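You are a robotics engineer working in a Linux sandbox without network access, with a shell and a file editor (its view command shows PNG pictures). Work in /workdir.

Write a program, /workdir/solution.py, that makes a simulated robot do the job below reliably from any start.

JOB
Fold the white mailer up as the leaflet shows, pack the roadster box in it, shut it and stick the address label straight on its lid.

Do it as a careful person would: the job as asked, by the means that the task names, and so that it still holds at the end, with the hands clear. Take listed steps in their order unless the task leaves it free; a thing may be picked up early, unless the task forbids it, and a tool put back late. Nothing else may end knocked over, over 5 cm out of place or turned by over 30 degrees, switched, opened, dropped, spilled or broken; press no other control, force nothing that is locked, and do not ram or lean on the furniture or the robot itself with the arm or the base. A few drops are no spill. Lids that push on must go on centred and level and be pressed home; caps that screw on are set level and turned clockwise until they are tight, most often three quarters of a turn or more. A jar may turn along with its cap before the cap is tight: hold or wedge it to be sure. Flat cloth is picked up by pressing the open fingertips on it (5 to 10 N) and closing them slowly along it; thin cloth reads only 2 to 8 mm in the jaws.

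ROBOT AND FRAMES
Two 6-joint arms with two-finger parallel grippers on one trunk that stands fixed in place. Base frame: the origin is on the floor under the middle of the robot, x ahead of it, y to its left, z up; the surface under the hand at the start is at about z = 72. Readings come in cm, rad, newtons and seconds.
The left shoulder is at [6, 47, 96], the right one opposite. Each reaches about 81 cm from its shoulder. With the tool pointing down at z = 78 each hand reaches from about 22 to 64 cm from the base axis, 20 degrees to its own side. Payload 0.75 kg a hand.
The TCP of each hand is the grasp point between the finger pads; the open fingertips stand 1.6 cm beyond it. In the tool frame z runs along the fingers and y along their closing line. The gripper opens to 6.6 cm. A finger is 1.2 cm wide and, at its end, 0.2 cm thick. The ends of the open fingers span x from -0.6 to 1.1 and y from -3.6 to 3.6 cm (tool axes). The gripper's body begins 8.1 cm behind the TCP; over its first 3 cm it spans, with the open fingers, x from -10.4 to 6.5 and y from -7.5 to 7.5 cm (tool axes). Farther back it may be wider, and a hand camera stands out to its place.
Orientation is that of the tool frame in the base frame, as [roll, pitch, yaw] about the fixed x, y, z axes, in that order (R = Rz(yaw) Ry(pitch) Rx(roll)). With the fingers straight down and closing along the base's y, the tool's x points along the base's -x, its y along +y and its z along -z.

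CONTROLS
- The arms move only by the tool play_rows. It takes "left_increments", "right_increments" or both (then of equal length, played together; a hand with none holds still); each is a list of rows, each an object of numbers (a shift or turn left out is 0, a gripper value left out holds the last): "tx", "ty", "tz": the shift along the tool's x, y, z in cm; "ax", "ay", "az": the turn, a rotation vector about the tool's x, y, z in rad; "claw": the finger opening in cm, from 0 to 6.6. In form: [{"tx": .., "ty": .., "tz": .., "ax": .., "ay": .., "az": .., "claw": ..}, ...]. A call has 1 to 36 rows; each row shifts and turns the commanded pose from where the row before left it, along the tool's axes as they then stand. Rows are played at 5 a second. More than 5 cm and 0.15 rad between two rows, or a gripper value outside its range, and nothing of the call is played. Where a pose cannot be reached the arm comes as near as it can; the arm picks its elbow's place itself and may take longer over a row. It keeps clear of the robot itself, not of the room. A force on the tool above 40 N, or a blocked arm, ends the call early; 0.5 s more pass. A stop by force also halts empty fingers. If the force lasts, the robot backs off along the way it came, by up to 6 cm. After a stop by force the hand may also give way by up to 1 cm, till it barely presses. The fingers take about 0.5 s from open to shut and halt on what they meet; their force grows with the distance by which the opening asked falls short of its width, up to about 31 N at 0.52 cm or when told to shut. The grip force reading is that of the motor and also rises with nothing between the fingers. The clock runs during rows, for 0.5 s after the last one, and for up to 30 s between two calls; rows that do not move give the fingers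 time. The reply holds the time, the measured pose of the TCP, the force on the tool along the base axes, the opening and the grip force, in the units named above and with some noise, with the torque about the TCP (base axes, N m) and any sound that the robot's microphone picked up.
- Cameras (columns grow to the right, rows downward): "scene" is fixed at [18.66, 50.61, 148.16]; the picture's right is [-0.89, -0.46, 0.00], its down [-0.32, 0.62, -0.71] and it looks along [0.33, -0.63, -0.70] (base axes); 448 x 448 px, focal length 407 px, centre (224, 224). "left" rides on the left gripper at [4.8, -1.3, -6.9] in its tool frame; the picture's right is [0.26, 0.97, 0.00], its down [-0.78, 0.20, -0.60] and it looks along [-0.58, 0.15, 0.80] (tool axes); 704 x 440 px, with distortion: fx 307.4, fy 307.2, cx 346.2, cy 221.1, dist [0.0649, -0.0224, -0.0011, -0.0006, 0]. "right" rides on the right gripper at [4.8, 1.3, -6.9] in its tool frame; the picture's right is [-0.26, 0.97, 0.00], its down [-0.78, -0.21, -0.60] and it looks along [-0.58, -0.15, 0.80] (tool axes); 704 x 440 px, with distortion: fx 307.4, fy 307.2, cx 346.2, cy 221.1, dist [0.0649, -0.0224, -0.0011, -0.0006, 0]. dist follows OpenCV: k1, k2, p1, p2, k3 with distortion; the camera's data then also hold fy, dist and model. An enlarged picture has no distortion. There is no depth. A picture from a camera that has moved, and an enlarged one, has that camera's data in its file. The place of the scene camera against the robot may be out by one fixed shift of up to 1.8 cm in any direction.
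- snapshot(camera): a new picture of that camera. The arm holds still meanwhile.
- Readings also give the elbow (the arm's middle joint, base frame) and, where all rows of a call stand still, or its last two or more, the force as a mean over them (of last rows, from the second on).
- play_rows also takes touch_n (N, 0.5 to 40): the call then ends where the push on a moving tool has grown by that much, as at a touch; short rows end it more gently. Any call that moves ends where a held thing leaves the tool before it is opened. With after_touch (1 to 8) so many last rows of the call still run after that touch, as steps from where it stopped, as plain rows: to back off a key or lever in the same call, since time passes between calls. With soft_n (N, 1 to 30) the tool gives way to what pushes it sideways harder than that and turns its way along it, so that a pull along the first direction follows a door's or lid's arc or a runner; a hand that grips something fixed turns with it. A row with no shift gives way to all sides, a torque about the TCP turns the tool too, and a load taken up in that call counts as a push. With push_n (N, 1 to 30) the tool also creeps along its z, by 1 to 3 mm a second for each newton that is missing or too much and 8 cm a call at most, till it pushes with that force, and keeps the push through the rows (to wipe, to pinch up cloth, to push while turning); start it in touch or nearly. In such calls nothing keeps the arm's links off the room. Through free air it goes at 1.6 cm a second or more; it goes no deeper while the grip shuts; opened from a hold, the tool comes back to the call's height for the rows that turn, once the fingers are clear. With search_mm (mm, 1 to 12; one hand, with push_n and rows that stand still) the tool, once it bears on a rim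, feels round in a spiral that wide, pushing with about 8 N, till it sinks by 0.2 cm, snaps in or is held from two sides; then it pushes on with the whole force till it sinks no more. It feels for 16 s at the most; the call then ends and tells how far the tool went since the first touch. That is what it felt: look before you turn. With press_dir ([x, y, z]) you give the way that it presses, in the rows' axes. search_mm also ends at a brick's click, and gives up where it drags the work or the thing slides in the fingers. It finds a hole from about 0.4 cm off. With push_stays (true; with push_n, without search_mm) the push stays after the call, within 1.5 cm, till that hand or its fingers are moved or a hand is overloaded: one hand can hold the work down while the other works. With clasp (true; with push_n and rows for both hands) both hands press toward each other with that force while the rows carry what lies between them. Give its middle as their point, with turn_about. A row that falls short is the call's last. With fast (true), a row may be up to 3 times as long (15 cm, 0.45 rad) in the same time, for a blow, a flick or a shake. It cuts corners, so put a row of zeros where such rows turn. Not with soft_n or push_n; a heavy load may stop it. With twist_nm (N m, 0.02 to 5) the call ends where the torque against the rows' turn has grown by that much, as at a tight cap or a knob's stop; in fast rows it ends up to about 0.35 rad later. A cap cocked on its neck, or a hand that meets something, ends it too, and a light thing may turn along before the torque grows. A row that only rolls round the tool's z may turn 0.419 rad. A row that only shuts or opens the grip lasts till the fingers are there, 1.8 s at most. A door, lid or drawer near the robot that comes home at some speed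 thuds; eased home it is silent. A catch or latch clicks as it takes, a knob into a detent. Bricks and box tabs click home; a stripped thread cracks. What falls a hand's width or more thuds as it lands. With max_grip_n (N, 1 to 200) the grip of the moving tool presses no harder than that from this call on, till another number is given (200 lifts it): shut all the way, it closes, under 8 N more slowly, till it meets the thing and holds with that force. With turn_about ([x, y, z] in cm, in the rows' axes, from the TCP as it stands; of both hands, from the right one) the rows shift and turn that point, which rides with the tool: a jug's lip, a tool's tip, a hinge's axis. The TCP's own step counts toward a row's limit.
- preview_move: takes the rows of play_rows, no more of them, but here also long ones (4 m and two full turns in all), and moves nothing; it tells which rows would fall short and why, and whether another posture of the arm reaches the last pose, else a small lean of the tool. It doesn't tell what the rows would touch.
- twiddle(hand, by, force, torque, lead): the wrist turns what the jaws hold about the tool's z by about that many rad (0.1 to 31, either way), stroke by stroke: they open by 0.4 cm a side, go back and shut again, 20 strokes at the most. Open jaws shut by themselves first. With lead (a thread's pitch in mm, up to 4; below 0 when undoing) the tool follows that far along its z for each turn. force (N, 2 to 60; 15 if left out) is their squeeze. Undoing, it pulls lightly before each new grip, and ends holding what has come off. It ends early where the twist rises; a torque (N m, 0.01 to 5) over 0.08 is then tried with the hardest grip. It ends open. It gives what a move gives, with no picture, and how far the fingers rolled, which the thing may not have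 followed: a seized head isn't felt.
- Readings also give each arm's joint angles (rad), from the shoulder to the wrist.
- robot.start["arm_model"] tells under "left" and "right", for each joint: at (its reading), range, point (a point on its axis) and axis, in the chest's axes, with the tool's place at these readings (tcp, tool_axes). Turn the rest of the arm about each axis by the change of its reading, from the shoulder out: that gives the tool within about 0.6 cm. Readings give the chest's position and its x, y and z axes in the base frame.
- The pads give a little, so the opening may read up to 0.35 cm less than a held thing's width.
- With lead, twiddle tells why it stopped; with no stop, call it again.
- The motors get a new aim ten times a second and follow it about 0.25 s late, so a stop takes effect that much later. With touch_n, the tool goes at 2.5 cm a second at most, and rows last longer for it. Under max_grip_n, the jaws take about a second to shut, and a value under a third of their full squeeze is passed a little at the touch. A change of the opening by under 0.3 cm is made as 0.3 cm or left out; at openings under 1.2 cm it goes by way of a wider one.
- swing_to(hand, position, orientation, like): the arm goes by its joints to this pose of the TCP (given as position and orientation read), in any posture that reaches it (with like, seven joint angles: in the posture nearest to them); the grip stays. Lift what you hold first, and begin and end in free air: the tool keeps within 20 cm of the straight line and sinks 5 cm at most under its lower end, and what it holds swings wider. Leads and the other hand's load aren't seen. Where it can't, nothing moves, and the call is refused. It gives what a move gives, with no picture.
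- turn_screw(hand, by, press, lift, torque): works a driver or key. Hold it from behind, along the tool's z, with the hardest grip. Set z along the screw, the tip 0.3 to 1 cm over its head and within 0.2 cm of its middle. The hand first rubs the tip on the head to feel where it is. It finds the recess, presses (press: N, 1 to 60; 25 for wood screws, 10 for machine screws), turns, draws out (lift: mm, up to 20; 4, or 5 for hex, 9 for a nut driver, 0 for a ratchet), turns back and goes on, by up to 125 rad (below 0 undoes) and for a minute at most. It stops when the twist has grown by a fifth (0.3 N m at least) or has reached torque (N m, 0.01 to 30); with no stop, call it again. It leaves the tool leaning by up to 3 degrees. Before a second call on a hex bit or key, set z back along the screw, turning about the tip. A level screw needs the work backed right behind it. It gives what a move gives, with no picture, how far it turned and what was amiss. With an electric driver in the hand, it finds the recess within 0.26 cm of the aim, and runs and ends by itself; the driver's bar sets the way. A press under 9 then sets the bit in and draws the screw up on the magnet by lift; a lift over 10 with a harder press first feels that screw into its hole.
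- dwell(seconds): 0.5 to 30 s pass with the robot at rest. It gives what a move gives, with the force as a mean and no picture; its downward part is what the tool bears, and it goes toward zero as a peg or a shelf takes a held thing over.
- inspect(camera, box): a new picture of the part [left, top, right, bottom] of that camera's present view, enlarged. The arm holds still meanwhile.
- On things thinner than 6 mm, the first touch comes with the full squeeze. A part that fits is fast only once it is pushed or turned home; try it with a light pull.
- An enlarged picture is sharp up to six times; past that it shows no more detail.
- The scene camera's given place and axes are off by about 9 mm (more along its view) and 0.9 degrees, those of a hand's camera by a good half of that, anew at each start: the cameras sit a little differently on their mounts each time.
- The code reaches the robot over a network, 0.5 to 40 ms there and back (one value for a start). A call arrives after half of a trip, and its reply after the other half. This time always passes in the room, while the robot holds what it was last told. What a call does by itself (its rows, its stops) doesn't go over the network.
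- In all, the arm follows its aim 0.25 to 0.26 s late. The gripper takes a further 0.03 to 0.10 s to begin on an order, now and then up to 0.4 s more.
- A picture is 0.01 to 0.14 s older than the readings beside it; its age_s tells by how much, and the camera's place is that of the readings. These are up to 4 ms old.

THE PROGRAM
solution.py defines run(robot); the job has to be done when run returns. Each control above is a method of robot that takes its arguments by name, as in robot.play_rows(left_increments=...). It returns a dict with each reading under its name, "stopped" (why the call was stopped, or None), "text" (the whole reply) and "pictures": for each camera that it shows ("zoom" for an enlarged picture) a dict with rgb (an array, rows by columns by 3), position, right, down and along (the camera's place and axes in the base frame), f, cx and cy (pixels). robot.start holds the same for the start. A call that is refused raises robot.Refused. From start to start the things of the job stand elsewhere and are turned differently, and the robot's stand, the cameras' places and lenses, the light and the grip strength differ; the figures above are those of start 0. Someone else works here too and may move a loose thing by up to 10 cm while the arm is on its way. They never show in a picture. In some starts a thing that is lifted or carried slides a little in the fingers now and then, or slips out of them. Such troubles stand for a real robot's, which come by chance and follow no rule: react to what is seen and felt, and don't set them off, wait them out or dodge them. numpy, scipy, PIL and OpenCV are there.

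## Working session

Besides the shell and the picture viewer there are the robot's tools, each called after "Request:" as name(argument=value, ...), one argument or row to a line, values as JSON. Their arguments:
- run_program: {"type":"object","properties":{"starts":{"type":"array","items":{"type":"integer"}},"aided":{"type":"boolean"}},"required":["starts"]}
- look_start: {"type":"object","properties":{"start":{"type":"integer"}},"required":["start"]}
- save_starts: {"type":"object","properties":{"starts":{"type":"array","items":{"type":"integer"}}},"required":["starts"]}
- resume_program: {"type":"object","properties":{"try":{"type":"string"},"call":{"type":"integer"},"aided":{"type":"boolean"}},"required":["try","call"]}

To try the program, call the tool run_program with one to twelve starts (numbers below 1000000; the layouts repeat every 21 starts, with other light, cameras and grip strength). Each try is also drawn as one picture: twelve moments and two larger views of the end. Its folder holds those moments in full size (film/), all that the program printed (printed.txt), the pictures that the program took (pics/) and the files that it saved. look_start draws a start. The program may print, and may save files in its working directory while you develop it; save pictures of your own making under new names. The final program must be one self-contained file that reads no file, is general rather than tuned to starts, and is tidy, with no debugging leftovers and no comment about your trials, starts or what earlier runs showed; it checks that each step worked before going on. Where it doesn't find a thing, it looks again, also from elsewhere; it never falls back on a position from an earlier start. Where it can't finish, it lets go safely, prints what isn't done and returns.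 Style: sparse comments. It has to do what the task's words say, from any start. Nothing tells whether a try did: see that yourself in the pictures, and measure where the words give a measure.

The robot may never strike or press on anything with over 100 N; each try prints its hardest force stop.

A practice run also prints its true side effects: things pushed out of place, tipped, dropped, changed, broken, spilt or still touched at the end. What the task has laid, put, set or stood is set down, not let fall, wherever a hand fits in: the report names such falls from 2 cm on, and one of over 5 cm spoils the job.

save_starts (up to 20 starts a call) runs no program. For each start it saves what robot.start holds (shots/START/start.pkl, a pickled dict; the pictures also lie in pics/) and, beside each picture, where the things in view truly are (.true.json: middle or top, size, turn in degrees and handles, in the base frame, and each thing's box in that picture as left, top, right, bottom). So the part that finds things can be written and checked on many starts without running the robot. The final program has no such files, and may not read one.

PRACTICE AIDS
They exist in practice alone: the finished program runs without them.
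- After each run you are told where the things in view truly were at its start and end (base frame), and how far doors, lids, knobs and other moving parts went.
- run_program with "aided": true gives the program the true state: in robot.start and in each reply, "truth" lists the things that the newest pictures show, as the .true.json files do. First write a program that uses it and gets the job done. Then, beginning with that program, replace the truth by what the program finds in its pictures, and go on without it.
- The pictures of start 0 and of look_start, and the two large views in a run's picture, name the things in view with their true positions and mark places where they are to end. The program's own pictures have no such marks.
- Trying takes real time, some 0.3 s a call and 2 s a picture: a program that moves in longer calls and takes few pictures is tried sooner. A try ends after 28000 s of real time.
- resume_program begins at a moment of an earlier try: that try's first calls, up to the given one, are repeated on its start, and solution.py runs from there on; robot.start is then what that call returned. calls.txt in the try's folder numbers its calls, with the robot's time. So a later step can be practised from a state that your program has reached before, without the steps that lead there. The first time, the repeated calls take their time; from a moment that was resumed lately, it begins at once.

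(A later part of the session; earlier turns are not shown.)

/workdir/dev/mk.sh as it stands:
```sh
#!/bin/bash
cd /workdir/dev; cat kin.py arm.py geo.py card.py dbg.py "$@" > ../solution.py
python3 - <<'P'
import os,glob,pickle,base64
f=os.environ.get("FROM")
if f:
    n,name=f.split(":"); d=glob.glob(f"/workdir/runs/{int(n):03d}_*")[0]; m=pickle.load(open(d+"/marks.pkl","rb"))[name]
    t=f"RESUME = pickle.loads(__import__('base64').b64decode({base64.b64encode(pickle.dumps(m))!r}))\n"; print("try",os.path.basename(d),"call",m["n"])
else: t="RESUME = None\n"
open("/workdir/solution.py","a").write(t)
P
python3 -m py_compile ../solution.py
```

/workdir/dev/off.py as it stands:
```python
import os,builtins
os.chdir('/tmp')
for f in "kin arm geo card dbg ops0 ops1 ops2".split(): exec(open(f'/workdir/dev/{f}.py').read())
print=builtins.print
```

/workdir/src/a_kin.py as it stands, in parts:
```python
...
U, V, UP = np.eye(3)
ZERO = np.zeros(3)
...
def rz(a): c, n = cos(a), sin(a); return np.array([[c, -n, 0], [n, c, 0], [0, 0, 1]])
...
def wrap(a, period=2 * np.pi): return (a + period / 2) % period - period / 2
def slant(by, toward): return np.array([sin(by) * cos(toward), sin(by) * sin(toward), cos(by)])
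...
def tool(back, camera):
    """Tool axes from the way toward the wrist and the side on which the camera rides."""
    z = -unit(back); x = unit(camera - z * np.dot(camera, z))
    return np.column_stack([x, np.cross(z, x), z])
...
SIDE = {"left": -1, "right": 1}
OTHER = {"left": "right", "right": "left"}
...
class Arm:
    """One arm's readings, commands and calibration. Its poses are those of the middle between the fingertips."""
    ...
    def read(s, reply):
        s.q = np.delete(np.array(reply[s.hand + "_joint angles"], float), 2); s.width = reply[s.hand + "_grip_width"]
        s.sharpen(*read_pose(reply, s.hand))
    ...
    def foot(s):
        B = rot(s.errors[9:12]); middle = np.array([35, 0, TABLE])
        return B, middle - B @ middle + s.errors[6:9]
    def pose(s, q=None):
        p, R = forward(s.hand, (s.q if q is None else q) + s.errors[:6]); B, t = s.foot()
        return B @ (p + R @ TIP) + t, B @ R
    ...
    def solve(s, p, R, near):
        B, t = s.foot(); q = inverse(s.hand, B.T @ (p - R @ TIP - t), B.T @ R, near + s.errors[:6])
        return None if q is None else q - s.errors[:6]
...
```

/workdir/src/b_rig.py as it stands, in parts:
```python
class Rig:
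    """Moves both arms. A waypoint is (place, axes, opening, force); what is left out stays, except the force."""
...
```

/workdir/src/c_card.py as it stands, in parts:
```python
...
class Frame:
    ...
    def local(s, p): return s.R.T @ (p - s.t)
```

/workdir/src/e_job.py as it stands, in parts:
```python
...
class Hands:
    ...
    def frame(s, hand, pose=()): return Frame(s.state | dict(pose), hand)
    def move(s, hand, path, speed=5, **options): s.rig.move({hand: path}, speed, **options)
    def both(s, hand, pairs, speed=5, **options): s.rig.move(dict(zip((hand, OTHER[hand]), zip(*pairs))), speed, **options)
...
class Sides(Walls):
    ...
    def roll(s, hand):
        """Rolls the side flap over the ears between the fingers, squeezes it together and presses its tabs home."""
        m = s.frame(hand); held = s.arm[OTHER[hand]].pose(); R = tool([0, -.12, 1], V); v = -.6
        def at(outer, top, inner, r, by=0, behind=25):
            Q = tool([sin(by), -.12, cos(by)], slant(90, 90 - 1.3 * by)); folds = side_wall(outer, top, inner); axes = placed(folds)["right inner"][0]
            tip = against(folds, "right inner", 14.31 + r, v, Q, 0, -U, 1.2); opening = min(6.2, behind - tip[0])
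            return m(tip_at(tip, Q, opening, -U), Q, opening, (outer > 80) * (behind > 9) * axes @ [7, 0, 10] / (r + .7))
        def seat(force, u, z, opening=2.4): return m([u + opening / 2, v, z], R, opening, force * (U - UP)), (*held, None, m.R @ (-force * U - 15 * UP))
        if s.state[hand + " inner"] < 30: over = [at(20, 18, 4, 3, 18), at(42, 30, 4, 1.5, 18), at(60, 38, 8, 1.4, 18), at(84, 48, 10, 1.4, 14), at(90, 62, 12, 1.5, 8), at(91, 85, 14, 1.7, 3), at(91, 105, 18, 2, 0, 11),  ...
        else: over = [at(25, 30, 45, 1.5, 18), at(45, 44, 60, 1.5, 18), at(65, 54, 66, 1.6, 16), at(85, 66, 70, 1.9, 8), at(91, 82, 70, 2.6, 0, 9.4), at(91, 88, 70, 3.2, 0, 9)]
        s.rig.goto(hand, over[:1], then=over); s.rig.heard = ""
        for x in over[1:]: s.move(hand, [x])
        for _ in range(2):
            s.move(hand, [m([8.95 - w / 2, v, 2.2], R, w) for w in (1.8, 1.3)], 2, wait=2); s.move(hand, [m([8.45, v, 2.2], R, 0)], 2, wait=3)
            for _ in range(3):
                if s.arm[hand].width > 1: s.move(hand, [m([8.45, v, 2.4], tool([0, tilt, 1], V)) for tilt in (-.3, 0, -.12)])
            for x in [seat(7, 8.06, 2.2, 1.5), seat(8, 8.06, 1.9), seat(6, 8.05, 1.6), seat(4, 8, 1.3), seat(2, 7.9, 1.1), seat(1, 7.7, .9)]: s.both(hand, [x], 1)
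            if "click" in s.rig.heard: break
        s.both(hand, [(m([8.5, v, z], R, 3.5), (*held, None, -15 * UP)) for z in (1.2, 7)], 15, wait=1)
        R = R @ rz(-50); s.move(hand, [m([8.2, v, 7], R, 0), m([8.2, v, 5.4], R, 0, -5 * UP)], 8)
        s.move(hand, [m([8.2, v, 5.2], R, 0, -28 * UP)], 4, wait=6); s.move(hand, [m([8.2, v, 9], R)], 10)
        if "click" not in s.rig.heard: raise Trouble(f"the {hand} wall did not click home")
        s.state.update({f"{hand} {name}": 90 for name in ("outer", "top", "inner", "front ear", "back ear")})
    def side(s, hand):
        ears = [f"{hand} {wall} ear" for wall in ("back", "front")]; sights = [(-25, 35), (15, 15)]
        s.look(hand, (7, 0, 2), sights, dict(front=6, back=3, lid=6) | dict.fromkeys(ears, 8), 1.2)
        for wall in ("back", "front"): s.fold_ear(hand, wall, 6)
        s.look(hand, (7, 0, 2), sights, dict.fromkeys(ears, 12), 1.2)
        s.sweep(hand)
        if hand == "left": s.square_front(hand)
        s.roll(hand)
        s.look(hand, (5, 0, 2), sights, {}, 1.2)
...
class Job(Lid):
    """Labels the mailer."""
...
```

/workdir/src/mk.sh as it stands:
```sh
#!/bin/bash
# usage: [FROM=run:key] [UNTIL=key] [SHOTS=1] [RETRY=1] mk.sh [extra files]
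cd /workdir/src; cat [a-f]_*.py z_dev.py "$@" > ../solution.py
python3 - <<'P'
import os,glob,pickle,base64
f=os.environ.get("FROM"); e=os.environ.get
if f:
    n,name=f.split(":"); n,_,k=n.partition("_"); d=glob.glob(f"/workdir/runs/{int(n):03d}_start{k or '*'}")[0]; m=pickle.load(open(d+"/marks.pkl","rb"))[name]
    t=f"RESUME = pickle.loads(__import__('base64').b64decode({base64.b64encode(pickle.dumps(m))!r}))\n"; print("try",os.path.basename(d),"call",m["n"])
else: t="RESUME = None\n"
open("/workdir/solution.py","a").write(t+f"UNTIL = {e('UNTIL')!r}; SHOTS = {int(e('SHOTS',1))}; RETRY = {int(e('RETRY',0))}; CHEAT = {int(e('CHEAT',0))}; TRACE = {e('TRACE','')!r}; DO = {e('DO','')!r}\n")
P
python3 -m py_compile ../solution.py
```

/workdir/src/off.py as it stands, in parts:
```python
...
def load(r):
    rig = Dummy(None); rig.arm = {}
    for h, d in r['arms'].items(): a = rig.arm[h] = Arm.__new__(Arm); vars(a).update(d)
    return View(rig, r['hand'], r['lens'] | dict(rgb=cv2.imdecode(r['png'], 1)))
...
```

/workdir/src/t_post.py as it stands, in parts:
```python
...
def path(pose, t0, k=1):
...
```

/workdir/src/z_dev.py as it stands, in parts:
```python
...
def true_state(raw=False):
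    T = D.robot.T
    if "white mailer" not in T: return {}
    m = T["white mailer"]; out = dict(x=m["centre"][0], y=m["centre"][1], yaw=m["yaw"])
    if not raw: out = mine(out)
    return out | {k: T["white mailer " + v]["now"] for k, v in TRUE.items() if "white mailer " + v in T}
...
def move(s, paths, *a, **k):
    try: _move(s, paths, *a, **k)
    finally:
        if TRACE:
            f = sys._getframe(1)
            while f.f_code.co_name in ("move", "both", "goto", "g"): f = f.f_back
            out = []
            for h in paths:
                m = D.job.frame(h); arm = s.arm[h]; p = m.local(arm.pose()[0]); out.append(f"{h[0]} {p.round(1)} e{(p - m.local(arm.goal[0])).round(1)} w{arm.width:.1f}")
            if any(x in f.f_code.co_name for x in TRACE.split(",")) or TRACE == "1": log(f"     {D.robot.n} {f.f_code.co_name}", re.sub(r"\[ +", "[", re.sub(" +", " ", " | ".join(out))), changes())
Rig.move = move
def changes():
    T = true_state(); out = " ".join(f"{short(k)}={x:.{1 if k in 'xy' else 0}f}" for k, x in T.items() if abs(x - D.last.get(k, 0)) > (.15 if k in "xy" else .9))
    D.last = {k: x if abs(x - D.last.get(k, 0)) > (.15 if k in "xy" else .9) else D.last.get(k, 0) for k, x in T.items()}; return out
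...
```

```bash
cd /workdir/runs; for k in 4 6 7; do echo "--- $k"; sed -n '/== clear_box/,$p' 121_start$k/log.txt | cut -c1-170 | grep -v calibrate; done; echo --- 9; sed -n '/== left_side/,$p' 121_start9/log.txt | cut -c1-150
```

```text
--- 4
== clear_box @16 sim 27 real 30 cpu 6
  [23] take_box: x=37.5 y=-17.7 yaw=-36
== lay_out @29 sim 44 real 45 cpu 7
  ! 44 left hand out of reach, approached as far as the arm can: row 8 (row 8: the arm would meet the robot's body; short by 0.8 cm and 0.0 rad)
STOPPED move:201 < move:1039 < drag:664 < g:1026 < lay_out:731 < <lambda>:1077 Trouble('a pose was out of reach')
     l tip [17.68  4.89  0.27] err [6.38 4.77 0.08] w 0.0
     r tip [4.92 4.9  0.36] err [-6.27  5.18  0.05] w 0.0
  [45] stop: x=35.4 y=-10.6 yaw=-35
--- 6
== clear_box @16 sim 27 real 29 cpu 6
  [24] take_box: x=32.7 y=-3.7 yaw=-51
== lay_out @30 sim 46 real 45 cpu 7
  [46] drag: x=33.9 y=-2.0 yaw=-73
  [112] drag: x=35.1 y=-1.7 yaw=-85
== front_wall @164 sim 221 real 204 cpu 20
  [183] pry_ear -1: y=-2.1 yaw=-84 LFE=25
  [191] pinch left: LFE=43
  [199] lever_wall -1: yaw=-85 F=88 LFE=3 RFE=-19
  fit [206, 208] r2.4 share 0.52 1.3s x=34.8-0.05 y=-2.4+0.08 yaw=-85-0.7
== back_wall @210 sim 296 real 287 cpu 22
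  [229] pry_ear 1: x=34.7 y=-2.6 LBE=28
  [237] pinch left: LBE=43
  [244] lever_wall 1: B=28 LBE=14
  [252] pinch left: B=56 lid=6
  ! 256 left hand out of reach, approached as far as the arm can: row 18 (row 18: the arm would meet the robot's body; short by 0.7 cm and 0.035 rad)
STOPPED move:201 < move:1039 < move:625 < back_wall:776 < <lambda>:1077 Trouble('a pose was out of reach')
     l tip [ 6.6  -4.56  8.02] err [  0.1  -14.76  -1.4 ] w 0.24
     r tip [ 35.06 -11.47  22.91] err [ 0.1  -0.12 -0.09] w 6.61
  [257] stop: x=32.1 y=-2.9 B=134 lid=-4 LBE=0
--- 7
== clear_box @16 sim 27 real 28 cpu 6
  [23] take_box: x=35.9 y=-4.8 yaw=-106
  ! 24 stopped in row 10 (left hand): the held thing left the tool
STOPPED move:201 < move:1039 < move:625 < clear_box:726 < <lambda>:1077 Trouble('stopped in row 10 (left hand): the held thing left the tool; the commanded pose is now th
     l tip [28.81  9.53  2.88] err [1.9  9.45 1.18] w 0.0
     r tip [33.3  -0.15 22.56] err [ 0.15 -0.01 -0.05] w 6.6
  [25] stop: 
--- 9
== left_side @208 sim 323 real 321 cpu 17
  [216] pinch right: x=32.7 B=76 lid=-10 LBE=6 RW=2
  [220] hold_back right: x=35.1 y=3.8 yaw=-90 B=91
  fit [224, 228] r1.2 share 0.46 1.0s x=35.1-0.08 y=3.8+0.12 yaw=-90+0.1
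  [238] fold_ear left back: LBE=80
  [246] fold_ear left front: F=82 LFE=80
  fit [251, 255] r1.2 share 0.40 1.0s x=35.0-0.04 y=3.7+0.06 yaw=-90+0.3 F=82+4
  [265] sweep left: y=3.3 B=92 LBE=88 LO=45 LT=30 LI=2 RO=1 RT=1
  ! 297 heard: click, click
  [306] roll left: x=34.6 F=88 LFE=89 LBE=90 LO=89 LT=84 LI=95
  fit [311, 315] r1.2 share 0.39 0.5s x=34.6-0.09 y=3.2+0.06 yaw=-90+0.9 LT=84+6 LI=95-5
== right_side @322 sim 484 real 532 cpu 23
  [330] pinch left: y=3.1 yaw=-89 LI=96
  [334] hold_side left: x=34.8 y=5.9 yaw=-91
  fit [339, 343] r1.2 share 0.41 1.0s x=34.7-0.07 y=5.9-0.02 yaw=-91+0.7 F=88-3 LT=85+5 LI=96-6
  [353] fold_ear right back: B=91 RBE=80
  [361] fold_ear right front: x=34.6 y=6.1 RFE=81
  fit [366, 369] r1.2 share 0.38 0.9s x=34.6-0.08 y=6.1-0.09 yaw=-91+0.6 F=88-3 LT=85+6 LI=96-5
  [378] sweep right: y=6.3 yaw=-90 B=89 LT=86 RFE=84 RBE=85 RO=45 RT=32 RI=2
  ! 394 heard: click, click
  [404] roll right: x=34.1 F=89 LT=87 LI=94 RFE=89 RBE=89 RO=89 RT=85 RI=94
  fit [409, 413] r1.2 share 0.35 0.3s x=34.2-0.14 y=6.4-0.01 yaw=-90+0.7 F=89-3 LT=87+4 RT=85+5 RI=94-4
== pack @421 sim 627 real 716 cpu 28
  fit [425, 428] r2.4 share 0.38 1.0s x=36.6+0.00 y=-0.1+0.04 yaw=-91+0.5 F=89-3 LT=86+5 RT=85+3 RI=94-6
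  [438] take_box: x=36.6 y=-0.1 yaw=-91 lid=-11
== left_wing @442 sim 656 real 742 cpu 30
  fit [446, 448] r2.4 share 0.41 0.8s x=36.4+0.22 y=0.1-0.03 yaw=-92+0.5 LT=86+5 RT=85+3 RI=94-6
  [459] pinch right: x=36.8 yaw=-90 lid=-14 flap=18 LT=86
  fit [464, 468] r2.4 share 0.35 1.1s x=37.1-0.05 y=-0.4+0.03 yaw=-92+0.7 LT=86+5 RT=85+3 RI=94-6
  [471] hold_flap right 30: x=37.2 y=-0.7 yaw=-92 B=91 lid=9 flap=2
  [486] fold_wing left: y=-1.0 lid=11 flap=0 LW=90
== right_wing @492 sim 710 real 810 cpu 34
  fit [497, 501] r2.4 share 0.39 1.3s x=36.7-0.01 y=-1.1-0.09 yaw=-92+0.6
  [510] pinch left: x=36.4 yaw=-93 lid=4 flap=-2
  fit [516, 520] r2.4 share 0.37 1.1s x=36.4-0.05 y=-0.9-0.03 yaw=-93+0.4
  [523] hold_flap left 6: x=36.2 y=-0.5 yaw=-94 lid=11 flap=0
  ! 536 stopped in row 5 (right hand): the held thing left the tool
  ! 537 stopped (right hand): the held thing left the tool
  [542] fold_wing right: y=-0.2 yaw=-93 RW=96
== shut @550 sim 776 real 895 cpu 38
  fit [554, 557] r2.4 share 0.37 1.4s x=36.2-0.06 y=-0.1-0.18 yaw=-94+0.4
  fit [582, 584] r2.4 share 0.14 0.8s x=35.4+0.04 y=0.2-0.01 yaw=-97+0.7 lid=48+37 flap=45+40
== label_lid @586 sim 825 real 943 cpu 42
  [601] drag 6: x=40.3 y=-0.7 yaw=-89 F=91 lid=52 flap=42
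  fit [605, 607] r2.4 share 0.35 0.6s x=40.3+0.08 y=-0.7+0.00 yaw=-89+0.1
  fit [645, 647] r2.4 share -0.05 0.8s x=37.8-0.07 y=-5.0+1.83 yaw=-84+0.5
== end @649 sim 919 real 1048 cpu 46
```

```bash
cd /workdir/src; sed -n 40,49p a_kin.py; sed -n 55,59p a_kin.py; sed -n 72,104p a_kin.py | cut -c1-220; sed -n 123,141p a_kin.py; cat off.py | cut -c1-200
```

```text
"#The arms"
SIDE = {"left": -1, "right": 1}
OTHER = {"left": "right", "right": "left"}
UPPER, BEND, FORE, HAND = np.hypot(30, 5.955), np.arctan2(5.955, 30), 30.0, 20.0
FLANGE = ry(-90) @ DOWN
TIP = np.array([0.25, 0, 1.6])
OPEN = 6.6
LIMITS = np.array([[-3.05, -1.81, .04, -3.05, -1.83, -3.05], [3.05, 1.22, 3.1, 3.05, 2.19, 3.05]])
STIFFNESS = np.array([170, 330, 300, 35, 100, 35])
HOUSING = [block([-2.3, -7.5, -10.5], [2.3, 7.5, -8.3]), block([-3.2, -4, -12.7], [3.2, 4, -8.3]), block([3, -3, -11], [6.3, 3, -7.5]), block([-11.2, -2.5, -14.7], [-3, 2.5, -10.7]), block([-3.5, -3.5, -23], [3.5, 3.5, -12.7])]
def hand_parts(p, R, opening): return [part @ R.T + p for part in [finger(-1, opening)[::5], finger(1, opening)[::5], *HOUSING]]
def shoulder(hand): return np.array([6, -47 * SIDE[hand], 96.0])
def links(hand, q):
    """A point on each joint's axis, the axes, and the tool's axes."""
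    side = SIDE[hand]; d = np.degrees(q)
    pitch = np.arccos((FORE ** 2 + far ** 2 - UPPER ** 2) / (2 * FORE * far)) - rise
    W = (rz(np.degrees(yaw)) @ ry(np.degrees(pitch))).T @ R @ FLANGE.T; found = []
    for k in (1, -1):
        q = np.array([side * yaw, lift, pitch + np.pi / 2 - lift, side * np.arctan2(k * W[1, 0], -k * W[2, 0]), k * np.arccos(np.clip(W[0, 0], -1, 1)), side * np.arctan2(k * W[0, 1], k * W[0, 2])])
        q[3::2] = near[3::2] + wrap(q[3::2] - near[3::2]); found.append(q)
    return min(found, key=lambda q: np.abs(q - near).sum())
def jacobian(hand, q):
    at, axes, R = links(hand, q)
    return np.cross(axes, at[5] + R @ (TIP + HAND * UP) - at).T / 100
def leeway(q): return min((q - LIMITS[0]).min(), (LIMITS[1] - q).min())
def read_pose(reply, hand): return np.array(reply[hand + "_position"], float), Rotation.from_euler("xyz", reply[hand + "_orientation"]).as_matrix()
def camera_axes(picture): return Rotation.from_matrix(np.column_stack([picture[k] for k in ("right", "down", "along")])).as_matrix()
class Trouble(Exception):
    """A step cannot go on as planned."""
class Refusal(Trouble):
    """The robot would not make a move."""
class Arm:
    """One arm's readings, commands and calibration. Its poses are those of the middle between the fingertips."""
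    def __init__(s, hand, start):
        s.hand = hand; s.errors = np.zeros(18); s.learnt = np.zeros((2, 6))
        p, R = read_pose(start, hand); picture = start["pictures"][hand]
        s.mount = R.T @ (picture["position"] - p) - TIP, R.T @ camera_axes(picture)
        s.read(start); s.claw = min(s.width, OPEN); s.settle(s.q, s.q, np.zeros(6))
    def read(s, reply):
        s.q = np.delete(np.array(reply[s.hand + "_joint angles"], float), 2); s.width = reply[s.hand + "_grip_width"]
        s.sharpen(*read_pose(reply, s.hand))
    def sharpen(s, p, R):
        """The tool's pose is read more finely than the joints."""
        q = inverse(s.hand, p, R, s.q)
        if q is not None and np.abs(q - s.q).max() < .02: s.q = q
    def settle(s, wanted, ordered, run):
        s.wanted, s.ordered, s.run = wanted, ordered, run
        s.goal, s.push, s.preload = s.pose(wanted), ZERO, np.zeros(6)
    def solve(s, p, R, near):
        B, t = s.foot(); q = inverse(s.hand, B.T @ (p - R @ TIP - t), B.T @ R, near + s.errors[:6])
        return None if q is None else q - s.errors[:6]
    def parts(s, q, opening):
        at = links(s.hand, q + s.errors[:6])[0]; cube = block([-3.5] * 3, [3.5] * 3, 8)
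        return hand_parts(*s.pose(q), opening) + [np.vstack([cube + p for p in np.linspace(a, b, 8)]) for a, b in (at[1:3], at[2:4])]
    def posture(s, poses):
        """How awkward it is to follow these poses, and the best joint angles to begin with."""
        best = np.inf, None; first = s.solve(*poses[0][:2], np.zeros(6))
        if first is None: return best
        for q in (first, wrap(first * [1, 1, 1, 1, -1, 1] + [0, 0, 0, np.pi, 0, np.pi])):
            Q = [q]; bend = q[4]
            for p, R, *_ in poses:
                Q.append(s.solve(p, R, Q[-1]))
                if Q[-1] is None: return best
            Q = np.array(Q[1:]); twist = np.abs(Q).max(0); jump = np.abs(np.diff(Q[:, 3], prepend=Q[0, 3])).max()
            cost = 1.2 * twist[3] + .3 * twist[5] + 1.5 * (bend < 0) + 100 * max(0, .15 - leeway(Q)) + 3 * max(0, jump - .6) + 12 * max(0, .6 - Q[:, 2].min())
            if cost < best[0]: best = cost, Q[0]
        return best
import glob, pickle, json, time, sys, os
from PIL import Image
for _f in sorted(glob.glob('/workdir/src/[a-f]_*.py')): exec(compile(open(_f).read(), _f, 'exec'))
np.set_printoptions(precision=2, suppress=True, linewidth=200)
class Dummy:
    def __init__(s, st): s.start = st
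def draw(view, shape, state, z=1, col=(255, 0, 0), im=None):
    if im is None: im = cv2.resize(np.uint8(255 * (view.rgb / 255) ** .7 * np.where(view.free, 1, .6)[..., None] + np.where(view.free, 0, 1)[..., None] * [0, 0, 60]), None, fx=z, fy=z, interpolation=c
    P, T = shape.edges(state); w = shape.shown(state, view.eye)
    for p, k in zip(view.project(P[w > 0]), w[w > 0]): cv2.circle(im, tuple(np.int32(((p + .5) * z - .5) * 16)), 10, col if k > .55 else (0, 255, 255), -1, cv2.LINE_AA, 4)
    return im
def sheet(ims, cols, h=None):
    if h: ims = [cv2.resize(i, (i.shape[1] * h // i.shape[0], h), interpolation=cv2.INTER_AREA) for i in ims]
    ims = ims + [0 * ims[0]] * (-len(ims) % cols); Image.fromarray(np.vstack([np.hstack(ims[k:k + cols]) for k in range(0, len(ims), cols)])).save('/workdir/v/a.png')
def rundir(n=None):
    ds = sorted(glob.glob('/workdir/runs/*'), key=os.path.getmtime)
    return ds[-1] if n is None else glob.glob(f'/workdir/runs/{n:03d}_*' if isinstance(n, int) else f'/workdir/runs/{n}')[0]
def records(n=None): return pickle.load(open(rundir(n) + '/views.pkl', 'rb'))
def load(r):
    rig = Dummy(None); rig.arm = {}
    for h, d in r['arms'].items(): a = rig.arm[h] = Arm.__new__(Arm); vars(a).update(d)
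    return View(rig, r['hand'], r['lens'] | dict(rgb=cv2.imdecode(r['png'], 1)))
def tagged(im, t): im = np.ascontiguousarray(im); cv2.putText(im, t, (5, 20), 0, .7, (255, 255, 0), 2); return im
def raw(r): return tagged(cv2.imdecode(r['png'], 1), f"{r['n']} {r['hand'][0]} {r['stage']}")
```

```bash
cd /workdir/src; cat >> off.py <<'E'
def job_at(run, key):
    """A job with the state of a mark; its rig only records waypoints."""
    m = pickle.loads(pickle.load(open(glob.glob(f'/workdir/runs/{run}')[0] + '/marks.pkl', 'rb'))[key]['blob'])
    s = Job.__new__(Job); vars(s).update(m['job']); s.rig = Rig.__new__(Rig); vars(s.rig).update(m['rig']); s.rig.arm = s.arm = {}; s.rig.heard = ''
    for h, d in m['arms'].items(): a = s.arm[h] = Arm.__new__(Arm); vars(a).update(d)
    return s
def joints(arm, path, flip=False):
    q = arm.solve(*path[0][:2], np.zeros(6))
    if q is None: return None
    if flip: q = wrap(q * [1, 1, 1, 1, -1, 1] + [0, 0, 0, np.pi, 0, np.pi])
    out = []
    for p, R, *_ in path:
        q = arm.solve(p, R, q); out.append(q)
        if q is None: return None
    return np.array(out)
E
cat > x1.py <<'E'
exec(open('/workdir/src/off.py').read())
for run,key,hand in (('121_start0','roll_left','left'),('121_start3','roll_left','left'),('121_start9','roll_right','right')):
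    s=job_at(run,key); print(run, s.arm[hand].errors[:6])
    def goto(h,path,speed=0,then=()):
        for flip in (0,1):
            Q=joints(s.arm[h],list(then),flip); print(flip, Q[[0,3,5,-1]] if Q is not None else None)
        raise Trouble
    s.rig.goto=goto
    try: s.roll(hand)
    except Trouble: pass
E
python3 x1.py
```

```text
121_start0 [ 0.01 -0.02  0.01 -0.09  0.06  0.1 ]
0 [[ 0.59  0.39  2.31 -2.12 -0.32  0.03]
 [ 0.82  0.4   2.03 -2.84 -0.51  0.89]
 [ 0.89  0.51  1.83 -3.13 -0.73  0.94]
 [ 0.93  0.62  1.73 -3.18 -0.78  0.94]]
1 [[ 0.59  0.39  2.31  1.02  0.2  -3.11]
 [ 0.82  0.4   2.03  0.3   0.39 -2.26]
 [ 0.89  0.51  1.83  0.01  0.61 -2.2 ]
 [ 0.93  0.62  1.73 -0.04  0.66 -2.2 ]]
121_start3 [ 0.02 -0.01 -0.   -0.02 -0.05  0.06]
0 [[ 0.58  0.38  2.31 -2.26 -0.21  0.13]
 [ 0.81  0.4   2.03 -2.94 -0.41  0.94]
 [ 0.89  0.51  1.83 -3.21 -0.63  0.99]
 [ 0.92  0.62  1.73 -3.26 -0.68  0.98]]
1 [[ 0.58  0.38  2.31  0.88  0.31 -3.01]
 [ 0.81  0.4   2.03  0.2   0.51 -2.2 ]
 [ 0.89  0.51  1.83 -0.07  0.74 -2.16]
 [ 0.92  0.62  1.73 -0.12  0.78 -2.16]]
121_start9 [ 0.01 -0.01  0.   -0.01 -0.03  0.01]
0 [[ 0.83  0.49  2.07  0.44  0.32 -2.3 ]
 [ 0.98  0.58  1.69  0.07  0.64 -1.88]
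 [ 1.02  0.72  1.43 -0.08  0.92 -1.98]
 [ 1.05  0.84  1.28 -0.11  1.   -2.02]]
1 [[ 0.83  0.49  2.07 -2.7  -0.26  0.85]
 [ 0.98  0.58  1.69 -3.07 -0.57  1.26]
 [ 1.02  0.72  1.43 -3.22 -0.85  1.16]
 [ 1.05  0.84  1.28 -3.25 -0.93  1.12]]
```

```bash
cd /workdir/src; FROM=121_1:roll_left DO='s.roll("left")' CHEAT=1 TRACE=roll ./mk.sh
```

```text
try 121_start1 call 338
```

Request:
resume_program(
  try="121_start1",
  call=338,
  aided=true,
)

```text
start 1: the program ran to its end; ended at 557 s after 34 calls; force stops 0; side effects: parcel back is still touched; parcel right dust is still touched; picture: runs/122_start1/film.png
truly, at the start (base frame, cm): white mailer middle [32.9, -14.3, 72.1], turned -121.0 degrees; roadster box middle [53.3, 19.5, 73.7], turned 170.0 degrees; white mailer inside top [33.3, -14.5, 72.3], turned -121.0 degrees; address label middle [55.3, -39.5, 79.5], turned -72.0 degrees; white mailer right back ear middle [33.8, -27.4, 72.1], turned to 0.0 degrees (shut 90.0, open 0.0); white mailer right lid wing middle [41.1, -30.3, 72.1], turned to 0.0 degrees (shut 90.0, open 0.0); white mailer back wall middle [39.5, -18.3, 72.1], turned to -0.0 degrees (shut 90.0, open 0.0); white mailer lid middle [45.9, -22.2, 72.1], turned to -0.0 degrees (shut 90.0, open 0.0); white mailer right outer wall middle [27.1, -24.0, 72.1], turned to -0.0 degrees (shut 90.0, open 0.0); white mailer right wall top middle [25.7, -26.3, 72.1], turned to 0.0 degrees (shut 90.0, open 0.0); white mailer right inner wall middle [24.3, -28.6, 72.1], turned to 0.0 degrees (shut 90.0, open 0.0); white mailer left front ear middle [32.0, -1.3, 72.1], turned to -0.0 degrees (shut 90.0, open 0.0); white mailer tuck flap middle [52.0, -25.9, 72.1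], turned to 0.0 degrees (shut 90.0, open 0.0); white mailer left inner wall middle [41.5, -0.1, 72.1], turned to 0.0 degrees (shut 90.0, open 0.0); white mailer left wall top middle [40.1, -2.4, 72.1], turned to 0.0 degrees (shut 90.0, open 0.0); white mailer left outer wall middle [38.7, -4.7, 72.1], turned to -0.0 degrees (shut 90.0, open 0.0)
truly, at the end (base frame, cm): white mailer middle [34.0, 3.1, 72.2], turned -90.0 degrees; roadster box middle [57.3, 19.7, 73.7], turned 88.0 degrees; white mailer inside top [34.4, 3.1, 72.3], turned -90.0 degrees; address label middle [55.3, -39.5, 79.5], turned -72.0 degrees; white mailer right back ear middle [39.2, -7.7, 74.4], turned to -0.9 degrees (shut 90.0, open 0.0); white mailer left wall top middle [34.1, 11.6, 77.0], turned to 85.1 degrees (shut 90.0, open 0.0); white mailer right lid wing middle [40.5, -6.3, 82.0], turned to 8.2 degrees (shut 90.0, open 0.0); white mailer right outer wall middle [34.0, -8.1, 72.2], turned to 0.9 degrees (shut 90.0, open 0.0); white mailer left lid wing middle [40.8, 12.5, 81.9], turned to 0.4 degrees (shut 90.0, open 0.0); white mailer left inner wall middle [34.1, 11.3, 74.7], turned to 94.1 degrees (shut 90.0, open 0.0); white mailer left outer wall middle [34.1, 12.0, 74.6], turned to 89.4 degrees (shut 90.0, open 0.0); white mailer back wall middle [39.2, 3.1, 74.6], turned to 91.4 degrees (shut 90.0, open 0.0); white mailer left front ear middle [31.0, 11.7, 74.5], turned to 89.4 degrees (shut 90.0, open 0.0); white mailer left back ear middle [37.0, 11.6, 74.4], turned to 89.5 degrees (shut 90.0, open 0.0); white mailer right inner wall middle [33.9, -13.5, 72.4], turned to 0.7 degrees (shut 90.0, open 0.0); white mailer lid middle [40.7, 3.1, 81.8], turned to -18.8 degrees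 (shut 90.0, open 0.0)
truly, parts that move: white mailer right back ear turns from 90 (shut) to 0 (open) degrees: 0 at the start, -1 to 0.1 on the way, -0.9 at the end; white mailer right lid wing turns from 90 (shut) to 0 (open) degrees: 0 at the start, 0 to 10 on the way, 8.2 at the end; white mailer back wall turns from 90 (shut) to 0 (open) degrees: -0 at the start, -0 to 135.1 on the way, 91.4 at the end; white mailer lid turns from 90 (shut) to 0 (open) degrees: -0 at the start, -18.8 to 7.9 on the way, -18.8 at the end; white mailer right outer wall turns from 90 (shut) to 0 (open) degrees: -0 at the start, -0.1 to 1 on the way, 0.9 at the end; white mailer right wall top turns from 90 (shut) to 0 (open) degrees: 0 at the start, 0 to 1.4 on the way, 1.3 at the end; white mailer right inner wall turns from 90 (shut) to 0 (open) degrees: 0 at the start, 0 to 0.7 on the way, 0.7 at the end; white mailer left front ear turns from 90 (shut) to 0 (open) degrees: -0 at the start, -32.1 to 136 on the way, 89.4 at the end
```

```bash
cd /workdir/runs; cut -c1-170 122*/log.txt; cd ../src;  FROM=121_2:roll_left DO='s.roll("left")' CHEAT=1 TRACE=roll ./mk.sh
```

```text
     343 roll l [16.8 -1.7 4.2] e[0.2 0.1 -0. ] w6.2 x=34.9 y=3.2 yaw=-90 F=88 B=91 lid=-16 LFE=84 LBE=87 LO=45 LT=33 LI=1 RFE=-20 RW=4 RT=1
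     344 roll l [14.1 -1.7 5.4] e[0.2 0. -0. ] w6.2 LFE=85 LBE=88 LO=60 LT=35
     345 roll l [10.3 -1.5 5.8] e[-0.5 -0. 0. ] w6.2 LFE=89 LBE=90 LO=90 LT=41
     346 roll l [9.6 -1.2 5.3] e[-0.2 -0. -0.1] w6.1 LO=90 LT=66 LI=6
     347 roll l [9.3 -0.8 4.6] e[-0.2 -0. -0.1] w6.2 LT=93 LI=8
     348 roll l [8.5 -0.6 3.9] e[-0.1 0. 0.1] w4.7 LO=88 LT=99 LI=27
     349 roll l [7.8 -0.6 3.1] e[-0. -0. 0.] w3.2 F=87 LI=42
     350 roll l [7.4 -0.5 2.7] e[-0.3 0.1 0.4] w2.6 LI=47
     351 roll l [7.8 -0.4 2.6] e[-0.5 0.2 0.4] w1.7 LO=89 LT=95 LI=65
     352 roll l [7.8 -0.4 2.6] e[-0.7 0.2 0.4] w1.7 LT=94 LI=66
     353 roll l [8.1 -0.5 2.7] e[-0.3 0.1 0.3] w0.9 LO=90 LT=70 LI=110
     354 roll l [8.5 -0.6 2.5] e[-0.3 -0. 0.3] w1.6 | r [7.6 4.7 3. ] e[0.1 -0.4 -0. ] w0.2 x=34.7 yaw=-91 LI=108
     355 roll l [8.9 -0.7 1.9] e[-0.3 -0.1 -0. ] w2.6 | r [7.6 4.7 3. ] e[0.1 -0.4 -0. ] w0.2 
     356 roll l [8.9 -0.7 1.8] e[-0.4 -0.1 0.2] w2.6 | r [7.6 4.6 3. ] e[0.1 -0.4 -0. ] w0.2 
     357 roll l [8.8 -0.7 1.4] e[-0.4 -0.1 0.1] w2.5 | r [7.6 4.6 3. ] e[0.2 -0.4 -0. ] w0.2 
     358 roll l [8.7 -0.6 1.2] e[-0.4 -0. 0.1] w2.4 | r [7.7 4.6 2.9] e[0.2 -0.4 -0.1] w0.2 
     359 roll l [8.6 -0.5 0.9] e[-0.3 0.1 -0. ] w2.4 | r [7.7 4.7 2.9] e[0.2 -0.3 -0.1] w0.2 
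     360 roll l [8. -0.6 2.3] e[-0.3 0. 0.1] w1.3 y=2.9 yaw=-90 LT=74 LI=104 RW=7
     361 roll l [8. -0.6 2.3] e[-0.5 0. 0.1] w0.8 LI=106 RW=8
  ! 362 heard: click, click
     362 roll l [8.5 -0.6 2.1] e[-0.3 0. -0.1] w1.8 | r [7.7 4.7 2.8] e[0.2 -0.4 -0.2] w0.2 y=3.1 LT=81 LI=100 RW=10
     363 roll l [9.1 -0.7 1.5] e[-0.2 -0.1 -0.4] w2.7 | r [7.6 4.6 2.8] e[0.2 -0.5 -0.2] w0.2 yaw=-91
     364 roll l [9. -0.7 1.5] e[-0.2 -0.1 -0.1] w2.6 | r [7.6 4.6 2.8] e[0.2 -0.5 -0.2] w0.2 
     365 roll l [8.9 -0.7 1.3] e[-0.3 -0.1 -0. ] w2.5 | r [7.6 4.6 2.7] e[0.2 -0.5 -0.3] w0.2 F=88
     366 roll l [8.9 -0.6 1. ] e[-0.2 0. -0.1] w2.4 | r [7.6 4.6 2.7] e[0.2 -0.5 -0.3] w0.2 
     367 roll l [8.7 -0.5 0.8] e[-0.2 0.1 -0.1] w2.4 | r [7.6 4.6 2.7] e[0.2 -0.5 -0.3] w0.2 LI=98
     368 roll l [8.2 -0.5 7.1] e[-0.3 0.1 0.1] w3.5 | r [7.7 4.6 2.7] e[0.2 -0.5 -0.3] w0.2 x=34.5
     369 roll l [8.2 -0.8 5.2] e[-0. -0.2 -0.2] w0.0 yaw=-90 RW=9
     370 roll l [8.2 -0.9 5.1] e[-0. -0.3 -0.1] w0.0 LT=84 LI=96
     371 roll l [8.1 -0.7 9.2] e[-0.1 -0.1 0.2] w0.0 LI=94
  [372] roll left: 
== end @372 sim 557 real 94 cpu 1
try 121_start2 call 274
```

```bash
cd /workdir/src; python3 - <<'P'
s=open("e_job.py").read()
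old=s[s.index('        for _ in range(2):\n            s.move(hand, [m([8.95'):s.index("    def side(s, hand)")]
seat=s[s.index("        def seat(force"):s.index('        if s.state[hand + " inner"] < 30')]
s=s.replace(seat,"").replace(old,'''        s.lock(hand)
    def lock(s, hand):
        m = s.frame(hand); held = s.arm[OTHER[hand]].pose(); R = tool([0, -.12, 1], V); v = -.6
'''+seat+old.replace("R @ rz(-50)","R @ rz(-45 * SIDE[hand])"))
s=s.replace("m = s.frame(hand); held = s.arm[OTHER[hand]].pose(); R = tool([0, -.12, 1], V); v = -.6\n        def at(outer","m = s.frame(hand); v = -.6\n        def at(outer")
s=s.replace("slant(90, 90 - 1.3 * by)","slant(90, 90 - 1.9 * by)")
open("e_job.py","w").write(s)
P
cat > x2.py <<'E'
def lock(s, hand):
    m = s.frame(hand); held = s.arm[OTHER[hand]].pose(); R = tool([0, -.12, 1], V); v = -.6
    def at(w, z, outer=9.0, f=ZERO): return m([outer - w / 2, v, z], R, w, f)
    s.move(hand, [at(2.8, 1.3)], 2, wait=2)
    for w in (2.4, 2.0, 1.65, 1.3, 1., .7): s.move(hand, [at(w, 1.3, 9.0 if w > 1.4 else 8.9)], 2, wait=3)
    s.move(hand, [m([8.45, v, 1.3], R, 0)], 2, wait=3)
    s.move(hand, [m([8.45, v, 1.3], R, 2)], 2, wait=3)
Job.lock = lock
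E
FROM=121_1:roll_left DO='s.roll("left")' CHEAT=1 TRACE=roll,lock ./mk.sh x2.py
```

```text
try 121_start1 call 338
```

Request:
resume_program(
  try="121_start1",
  call=338,
  aided=true,
)

```text
start 1: the program ran to its end; ended at 555 s after 34 calls; force stops 0; side effects: parcel back is still touched; parcel left inner is still touched; parcel right dust is still touched; picture: runs/123_start1/film.png
truly, at the start (base frame, cm): white mailer middle [32.9, -14.3, 72.1], turned -121.0 degrees; roadster box middle [53.3, 19.5, 73.7], turned 170.0 degrees; white mailer inside top [33.3, -14.5, 72.3], turned -121.0 degrees; address label middle [55.3, -39.5, 79.5], turned -72.0 degrees; white mailer right back ear middle [33.8, -27.4, 72.1], turned to 0.0 degrees (shut 90.0, open 0.0); white mailer right lid wing middle [41.1, -30.3, 72.1], turned to 0.0 degrees (shut 90.0, open 0.0); white mailer back wall middle [39.5, -18.3, 72.1], turned to -0.0 degrees (shut 90.0, open 0.0); white mailer lid middle [45.9, -22.2, 72.1], turned to -0.0 degrees (shut 90.0, open 0.0); white mailer right outer wall middle [27.1, -24.0, 72.1], turned to -0.0 degrees (shut 90.0, open 0.0); white mailer right wall top middle [25.7, -26.3, 72.1], turned to 0.0 degrees (shut 90.0, open 0.0); white mailer right inner wall middle [24.3, -28.6, 72.1], turned to 0.0 degrees (shut 90.0, open 0.0); white mailer left front ear middle [32.0, -1.3, 72.1], turned to -0.0 degrees (shut 90.0, open 0.0); white mailer tuck flap middle [52.0, -25.9, 72.1], turned to 0.0 degrees (shut 90.0, open 0.0); white mailer left inner wall middle [41.5, -0.1, 72.1], turned to 0.0 degrees (shut 90.0, open 0.0); white mailer left wall top middle [40.1, -2.4, 72.1], turned to 0.0 degrees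 (shut 90.0, open 0.0); white mailer left outer wall middle [38.7, -4.7, 72.1], turned to -0.0 degrees (shut 90.0, open 0.0)
truly, at the end (base frame, cm): white mailer middle [34.4, 3.2, 72.1], turned -90.0 degrees; roadster box middle [57.3, 19.7, 73.7], turned 88.0 degrees; white mailer inside top [34.8, 3.2, 72.3], turned -90.0 degrees; address label middle [55.3, -39.5, 79.5], turned -72.0 degrees; white mailer left outer wall middle [34.4, 12.0, 74.6], turned to 89.3 degrees (shut 90.0, open 0.0); white mailer left inner wall middle [34.4, 11.1, 74.8], turned to 102.3 degrees (shut 90.0, open 0.0); white mailer left front ear middle [31.3, 11.7, 74.5], turned to 89.4 degrees (shut 90.0, open 0.0); white mailer left wall top middle [34.4, 11.7, 77.1], turned to 71.2 degrees (shut 90.0, open 0.0); white mailer right back ear middle [39.6, -7.6, 74.4], turned to -0.9 degrees (shut 90.0, open 0.0); white mailer left back ear middle [37.3, 11.7, 74.3], turned to 89.4 degrees (shut 90.0, open 0.0); white mailer right lid wing middle [40.6, -6.2, 82.1], turned to 4.4 degrees (shut 90.0, open 0.0); white mailer right outer wall middle [34.4, -8.1, 72.2], turned to 0.9 degrees (shut 90.0, open 0.0); white mailer right wall top middle [34.4, -10.8, 72.2], turned to 1.3 degrees (shut 90.0, open 0.0); white mailer back wall middle [39.6, 3.2, 74.6], turned to 91.8 degrees (shut 90.0, open 0.0); white mailer front wall middle [29.0, 3.2, 74.5], turned to 86.6 degrees (shut 90.0, open 0.0); white mailer left lid wing middle [40.7, 12.6, 82.0], turned to 0.4 degrees (shut 90.0, open 0.0)
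truly, parts that move: white mailer right back ear turns from 90 (shut) to 0 (open) degrees: 0 at the start, -0.9 to 0 on the way, -0.9 at the end; white mailer right lid wing turns from 90 (shut) to 0 (open) degrees: 0 at the start, 0 to 6 on the way, 4.4 at the end; white mailer back wall turns from 90 (shut) to 0 (open) degrees: -0 at the start, -0 to 91.8 on the way, 91.8 at the end; white mailer lid turns from 90 (shut) to 0 (open) degrees: -0 at the start, -15.5 to -0 on the way, -15.5 at the end; white mailer right outer wall turns from 90 (shut) to 0 (open) degrees: -0 at the start, -0 to 1 on the way, 0.9 at the end; white mailer right wall top turns from 90 (shut) to 0 (open) degrees: 0 at the start, 0 to 1.3 on the way, 1.3 at the end; white mailer right inner wall turns from 90 (shut) to 0 (open) degrees: 0 at the start, 0 to 0.7 on the way, 0.7 at the end; white mailer left front ear turns from 90 (shut) to 0 (open) degrees: -0 at the start, -0 to 90 on the way, 89.4 at the end
```

```bash
cd /workdir/runs; cut -c1-130 123*/log.txt | tail -n +6
```

```text
     348 roll l [8.6 -0.6 4. ] e[-0.1 0. 0.2] w4.7 LO=88 LT=99 LI=27
     349 roll l [7.7 -0.6 3.1] e[-0.1 -0. 0. ] w3.1 F=87 LI=42
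     350 roll l [7.4 -0.5 2.7] e[-0.3 0.1 0.4] w2.5 LO=89 LI=48
     351 lock l [7.3 -0.5 1.5] e[-0.3 0.1 0.2] w2.8 LI=55
  ! 352 stopped in row 2 (left hand): the held thing left the tool
     356 lock l [7.4 -0.5 1.5] e[-0.4 0.1 0.2] w2.3 LT=98 LI=61
     356 lock l [7.4 -0.5 1.5] e[-0.4 0.1 0.2] w2.3 
     357 lock l [7.5 -0.5 1.5] e[-0.5 0.1 0.2] w2.1 LT=92 LI=70
     358 lock l [7.6 -0.5 1.5] e[-0.5 0.1 0.2] w1.8 LT=84 LI=82
     359 lock l [7.9 -0.5 1.6] e[-0.4 0.1 0.3] w1.4 LT=73 LI=99
  ! 360 stopped in row 4 (left hand): the held thing left the tool
  ! 364 stopped in row 4 (left hand): the held thing left the tool
     368 lock l [8.1 -0.3 1.6] e[-0.3 0.3 0.3] w1.0 x=35.1 LO=90 LT=70 LI=110
     368 lock l [8.1 -0.3 1.6] e[-0.3 0.3 0.3] w1.0 
     368 lock l [8.1 -0.3 1.6] e[-0.3 0.3 0.3] w1.0 
     369 lock l [8.1 -0.6 1.5] e[-0.4 0. 0.2] w0.9 
     370 lock l [8.1 -0.7 1.5] e[-0.3 -0.1 0.2] w0.9 x=34.9
     371 lock l [8.2 -0.7 1.4] e[-0.2 -0.1 0.1] w2.0 LT=71 LI=102
  [372] roll left: 
== end @372 sim 555 real 89 cpu 1
```

```bash
cd /workdir/src; python3 - <<'P'
s=open("z_dev.py").read()
s=s.replace('''re.sub(" +", " ", " | ".join(out))), changes())''','''re.sub(" +", " ", " | ".join(out))), changes(), foot(list(paths)[0]) if f.f_code.co_name == "lock" else "")''')
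s=s.replace('def changes():','''def foot(h):
    T = true_state(); a = [T[f"{h} {k}"] for k in ("outer", "top", "inner")]; return f"<{a[0]:.1f} {a[1]:.1f} sum {sum(a):.1f}>"
def changes():''')
open("z_dev.py","w").write(s)
P
cat > x2.py <<'E'
def lock(s, hand):
    m = s.frame(hand); held = s.arm[OTHER[hand]].pose(); R = tool([0, -.12, 1], V); v = -.6
    def at(w, z, outer=9.0, f=ZERO): return m([outer - w / 2, v, z], R, w, f)
    s.move(hand, [at(2.8, 1.3), at(1.8, 1.3)], 2); s.move(hand, [at(1.3, 1.3)], 2, wait=3)
    p = m.local(s.arm[hand].pose()[0]); u = p[0] - s.arm[hand].width / 2
    def seat(force, u, z, opening=2.4, down=0): return m([u + opening / 2, v, z], R, opening, force * U - down * UP), (*held, None, m.R @ (-force * U - 15 * UP))
    s.both(hand, [seat(5, u, 1.3, 1.8), seat(6, u, 1.3)], 2)
    for f in (8, 10, 12, 14, 16, 18): s.both(hand, [seat(f, 8.05, 1.3)], 1, wait=2)
    s.both(hand, [seat(10, 8.05, 1., 2.4, 8)], 1, wait=2)
    s.both(hand, [seat(0, 7.8, 1.)], 1, wait=2)
Job.lock = lock
E
FROM=121_1:roll_left DO='s.roll("left")' CHEAT=1 TRACE=lock ./mk.sh x2.py
```

```text
try 121_start1 call 338
```

Request:
resume_program(
  try="121_start1",
  call=338,
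  aided=true,
)

```text
start 1: the program ran to its end; ended at 549 s after 28 calls; force stops 0; side effects: parcel back is still touched; parcel left inner is still touched; parcel right dust is still touched; picture: runs/124_start1/film.png
truly, at the start (base frame, cm): white mailer middle [32.9, -14.3, 72.1], turned -121.0 degrees; roadster box middle [53.3, 19.5, 73.7], turned 170.0 degrees; white mailer inside top [33.3, -14.5, 72.3], turned -121.0 degrees; address label middle [55.3, -39.5, 79.5], turned -72.0 degrees; white mailer right back ear middle [33.8, -27.4, 72.1], turned to 0.0 degrees (shut 90.0, open 0.0); white mailer right lid wing middle [41.1, -30.3, 72.1], turned to 0.0 degrees (shut 90.0, open 0.0); white mailer back wall middle [39.5, -18.3, 72.1], turned to -0.0 degrees (shut 90.0, open 0.0); white mailer lid middle [45.9, -22.2, 72.1], turned to -0.0 degrees (shut 90.0, open 0.0); white mailer right outer wall middle [27.1, -24.0, 72.1], turned to -0.0 degrees (shut 90.0, open 0.0); white mailer right wall top middle [25.7, -26.3, 72.1], turned to 0.0 degrees (shut 90.0, open 0.0); white mailer right inner wall middle [24.3, -28.6, 72.1], turned to 0.0 degrees (shut 90.0, open 0.0); white mailer left front ear middle [32.0, -1.3, 72.1], turned to -0.0 degrees (shut 90.0, open 0.0); white mailer tuck flap middle [52.0, -25.9, 72.1], turned to 0.0 degrees (shut 90.0, open 0.0); white mailer left inner wall middle [41.5, -0.1, 72.1], turned to 0.0 degrees (shut 90.0, open 0.0); white mailer left wall top middle [40.1, -2.4, 72.1], turned to 0.0 degrees (shut 90.0, open 0.0); white mailer left outer wall middle [38.7, -4.7, 72.1], turned to -0.0 degrees (shut 90.0, open 0.0)
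truly, at the end (base frame, cm): white mailer middle [34.3, 3.1, 72.2], turned -91.0 degrees; roadster box middle [57.3, 19.7, 73.7], turned 88.0 degrees; white mailer inside top [34.7, 3.1, 72.3], turned -91.0 degrees; address label middle [55.3, -39.5, 79.5], turned -72.0 degrees; white mailer left outer wall middle [34.5, 12.0, 74.6], turned to 89.6 degrees (shut 90.0, open 0.0); white mailer left inner wall middle [34.5, 11.3, 74.7], turned to 99.7 degrees (shut 90.0, open 0.0); white mailer left front ear middle [31.4, 11.7, 74.5], turned to 89.4 degrees (shut 90.0, open 0.0); white mailer right back ear middle [39.3, -7.7, 74.4], turned to -0.9 degrees (shut 90.0, open 0.0); white mailer left wall top middle [34.5, 11.6, 77.0], turned to 80.7 degrees (shut 90.0, open 0.0); white mailer left back ear middle [37.4, 11.6, 74.4], turned to 89.5 degrees (shut 90.0, open 0.0); white mailer right lid wing middle [40.5, -6.4, 82.0], turned to 4.4 degrees (shut 90.0, open 0.0); white mailer right outer wall middle [34.1, -8.1, 72.2], turned to 0.9 degrees (shut 90.0, open 0.0); white mailer right wall top middle [34.0, -10.9, 72.2], turned to 1.3 degrees (shut 90.0, open 0.0); white mailer back wall middle [39.5, 3.0, 74.6], turned to 91.5 degrees (shut 90.0, open 0.0); white mailer front wall middle [29.0, 3.2, 74.5], turned to 88.0 degrees (shut 90.0, open 0.0); white mailer right inner wall middle [34.0, -13.5, 72.4], turned to 0.7 degrees (shut 90.0, open 0.0)
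truly, parts that move: white mailer right back ear turns from 90 (shut) to 0 (open) degrees: 0 at the start, -0.9 to 0 on the way, -0.9 at the end; white mailer right lid wing turns from 90 (shut) to 0 (open) degrees: 0 at the start, 0 to 6.1 on the way, 4.4 at the end; white mailer back wall turns from 90 (shut) to 0 (open) degrees: -0 at the start, -0 to 91.6 on the way, 91.5 at the end; white mailer lid turns from 90 (shut) to 0 (open) degrees: -0 at the start, -15.5 to -0 on the way, -15.5 at the end; white mailer right outer wall turns from 90 (shut) to 0 (open) degrees: -0 at the start, -0 to 1 on the way, 0.9 at the end; white mailer right wall top turns from 90 (shut) to 0 (open) degrees: 0 at the start, 0 to 1.3 on the way, 1.3 at the end; white mailer right inner wall turns from 90 (shut) to 0 (open) degrees: 0 at the start, 0 to 0.7 on the way, 0.7 at the end; white mailer left front ear turns from 90 (shut) to 0 (open) degrees: -0 at the start, -0 to 90 on the way, 89.4 at the end
```

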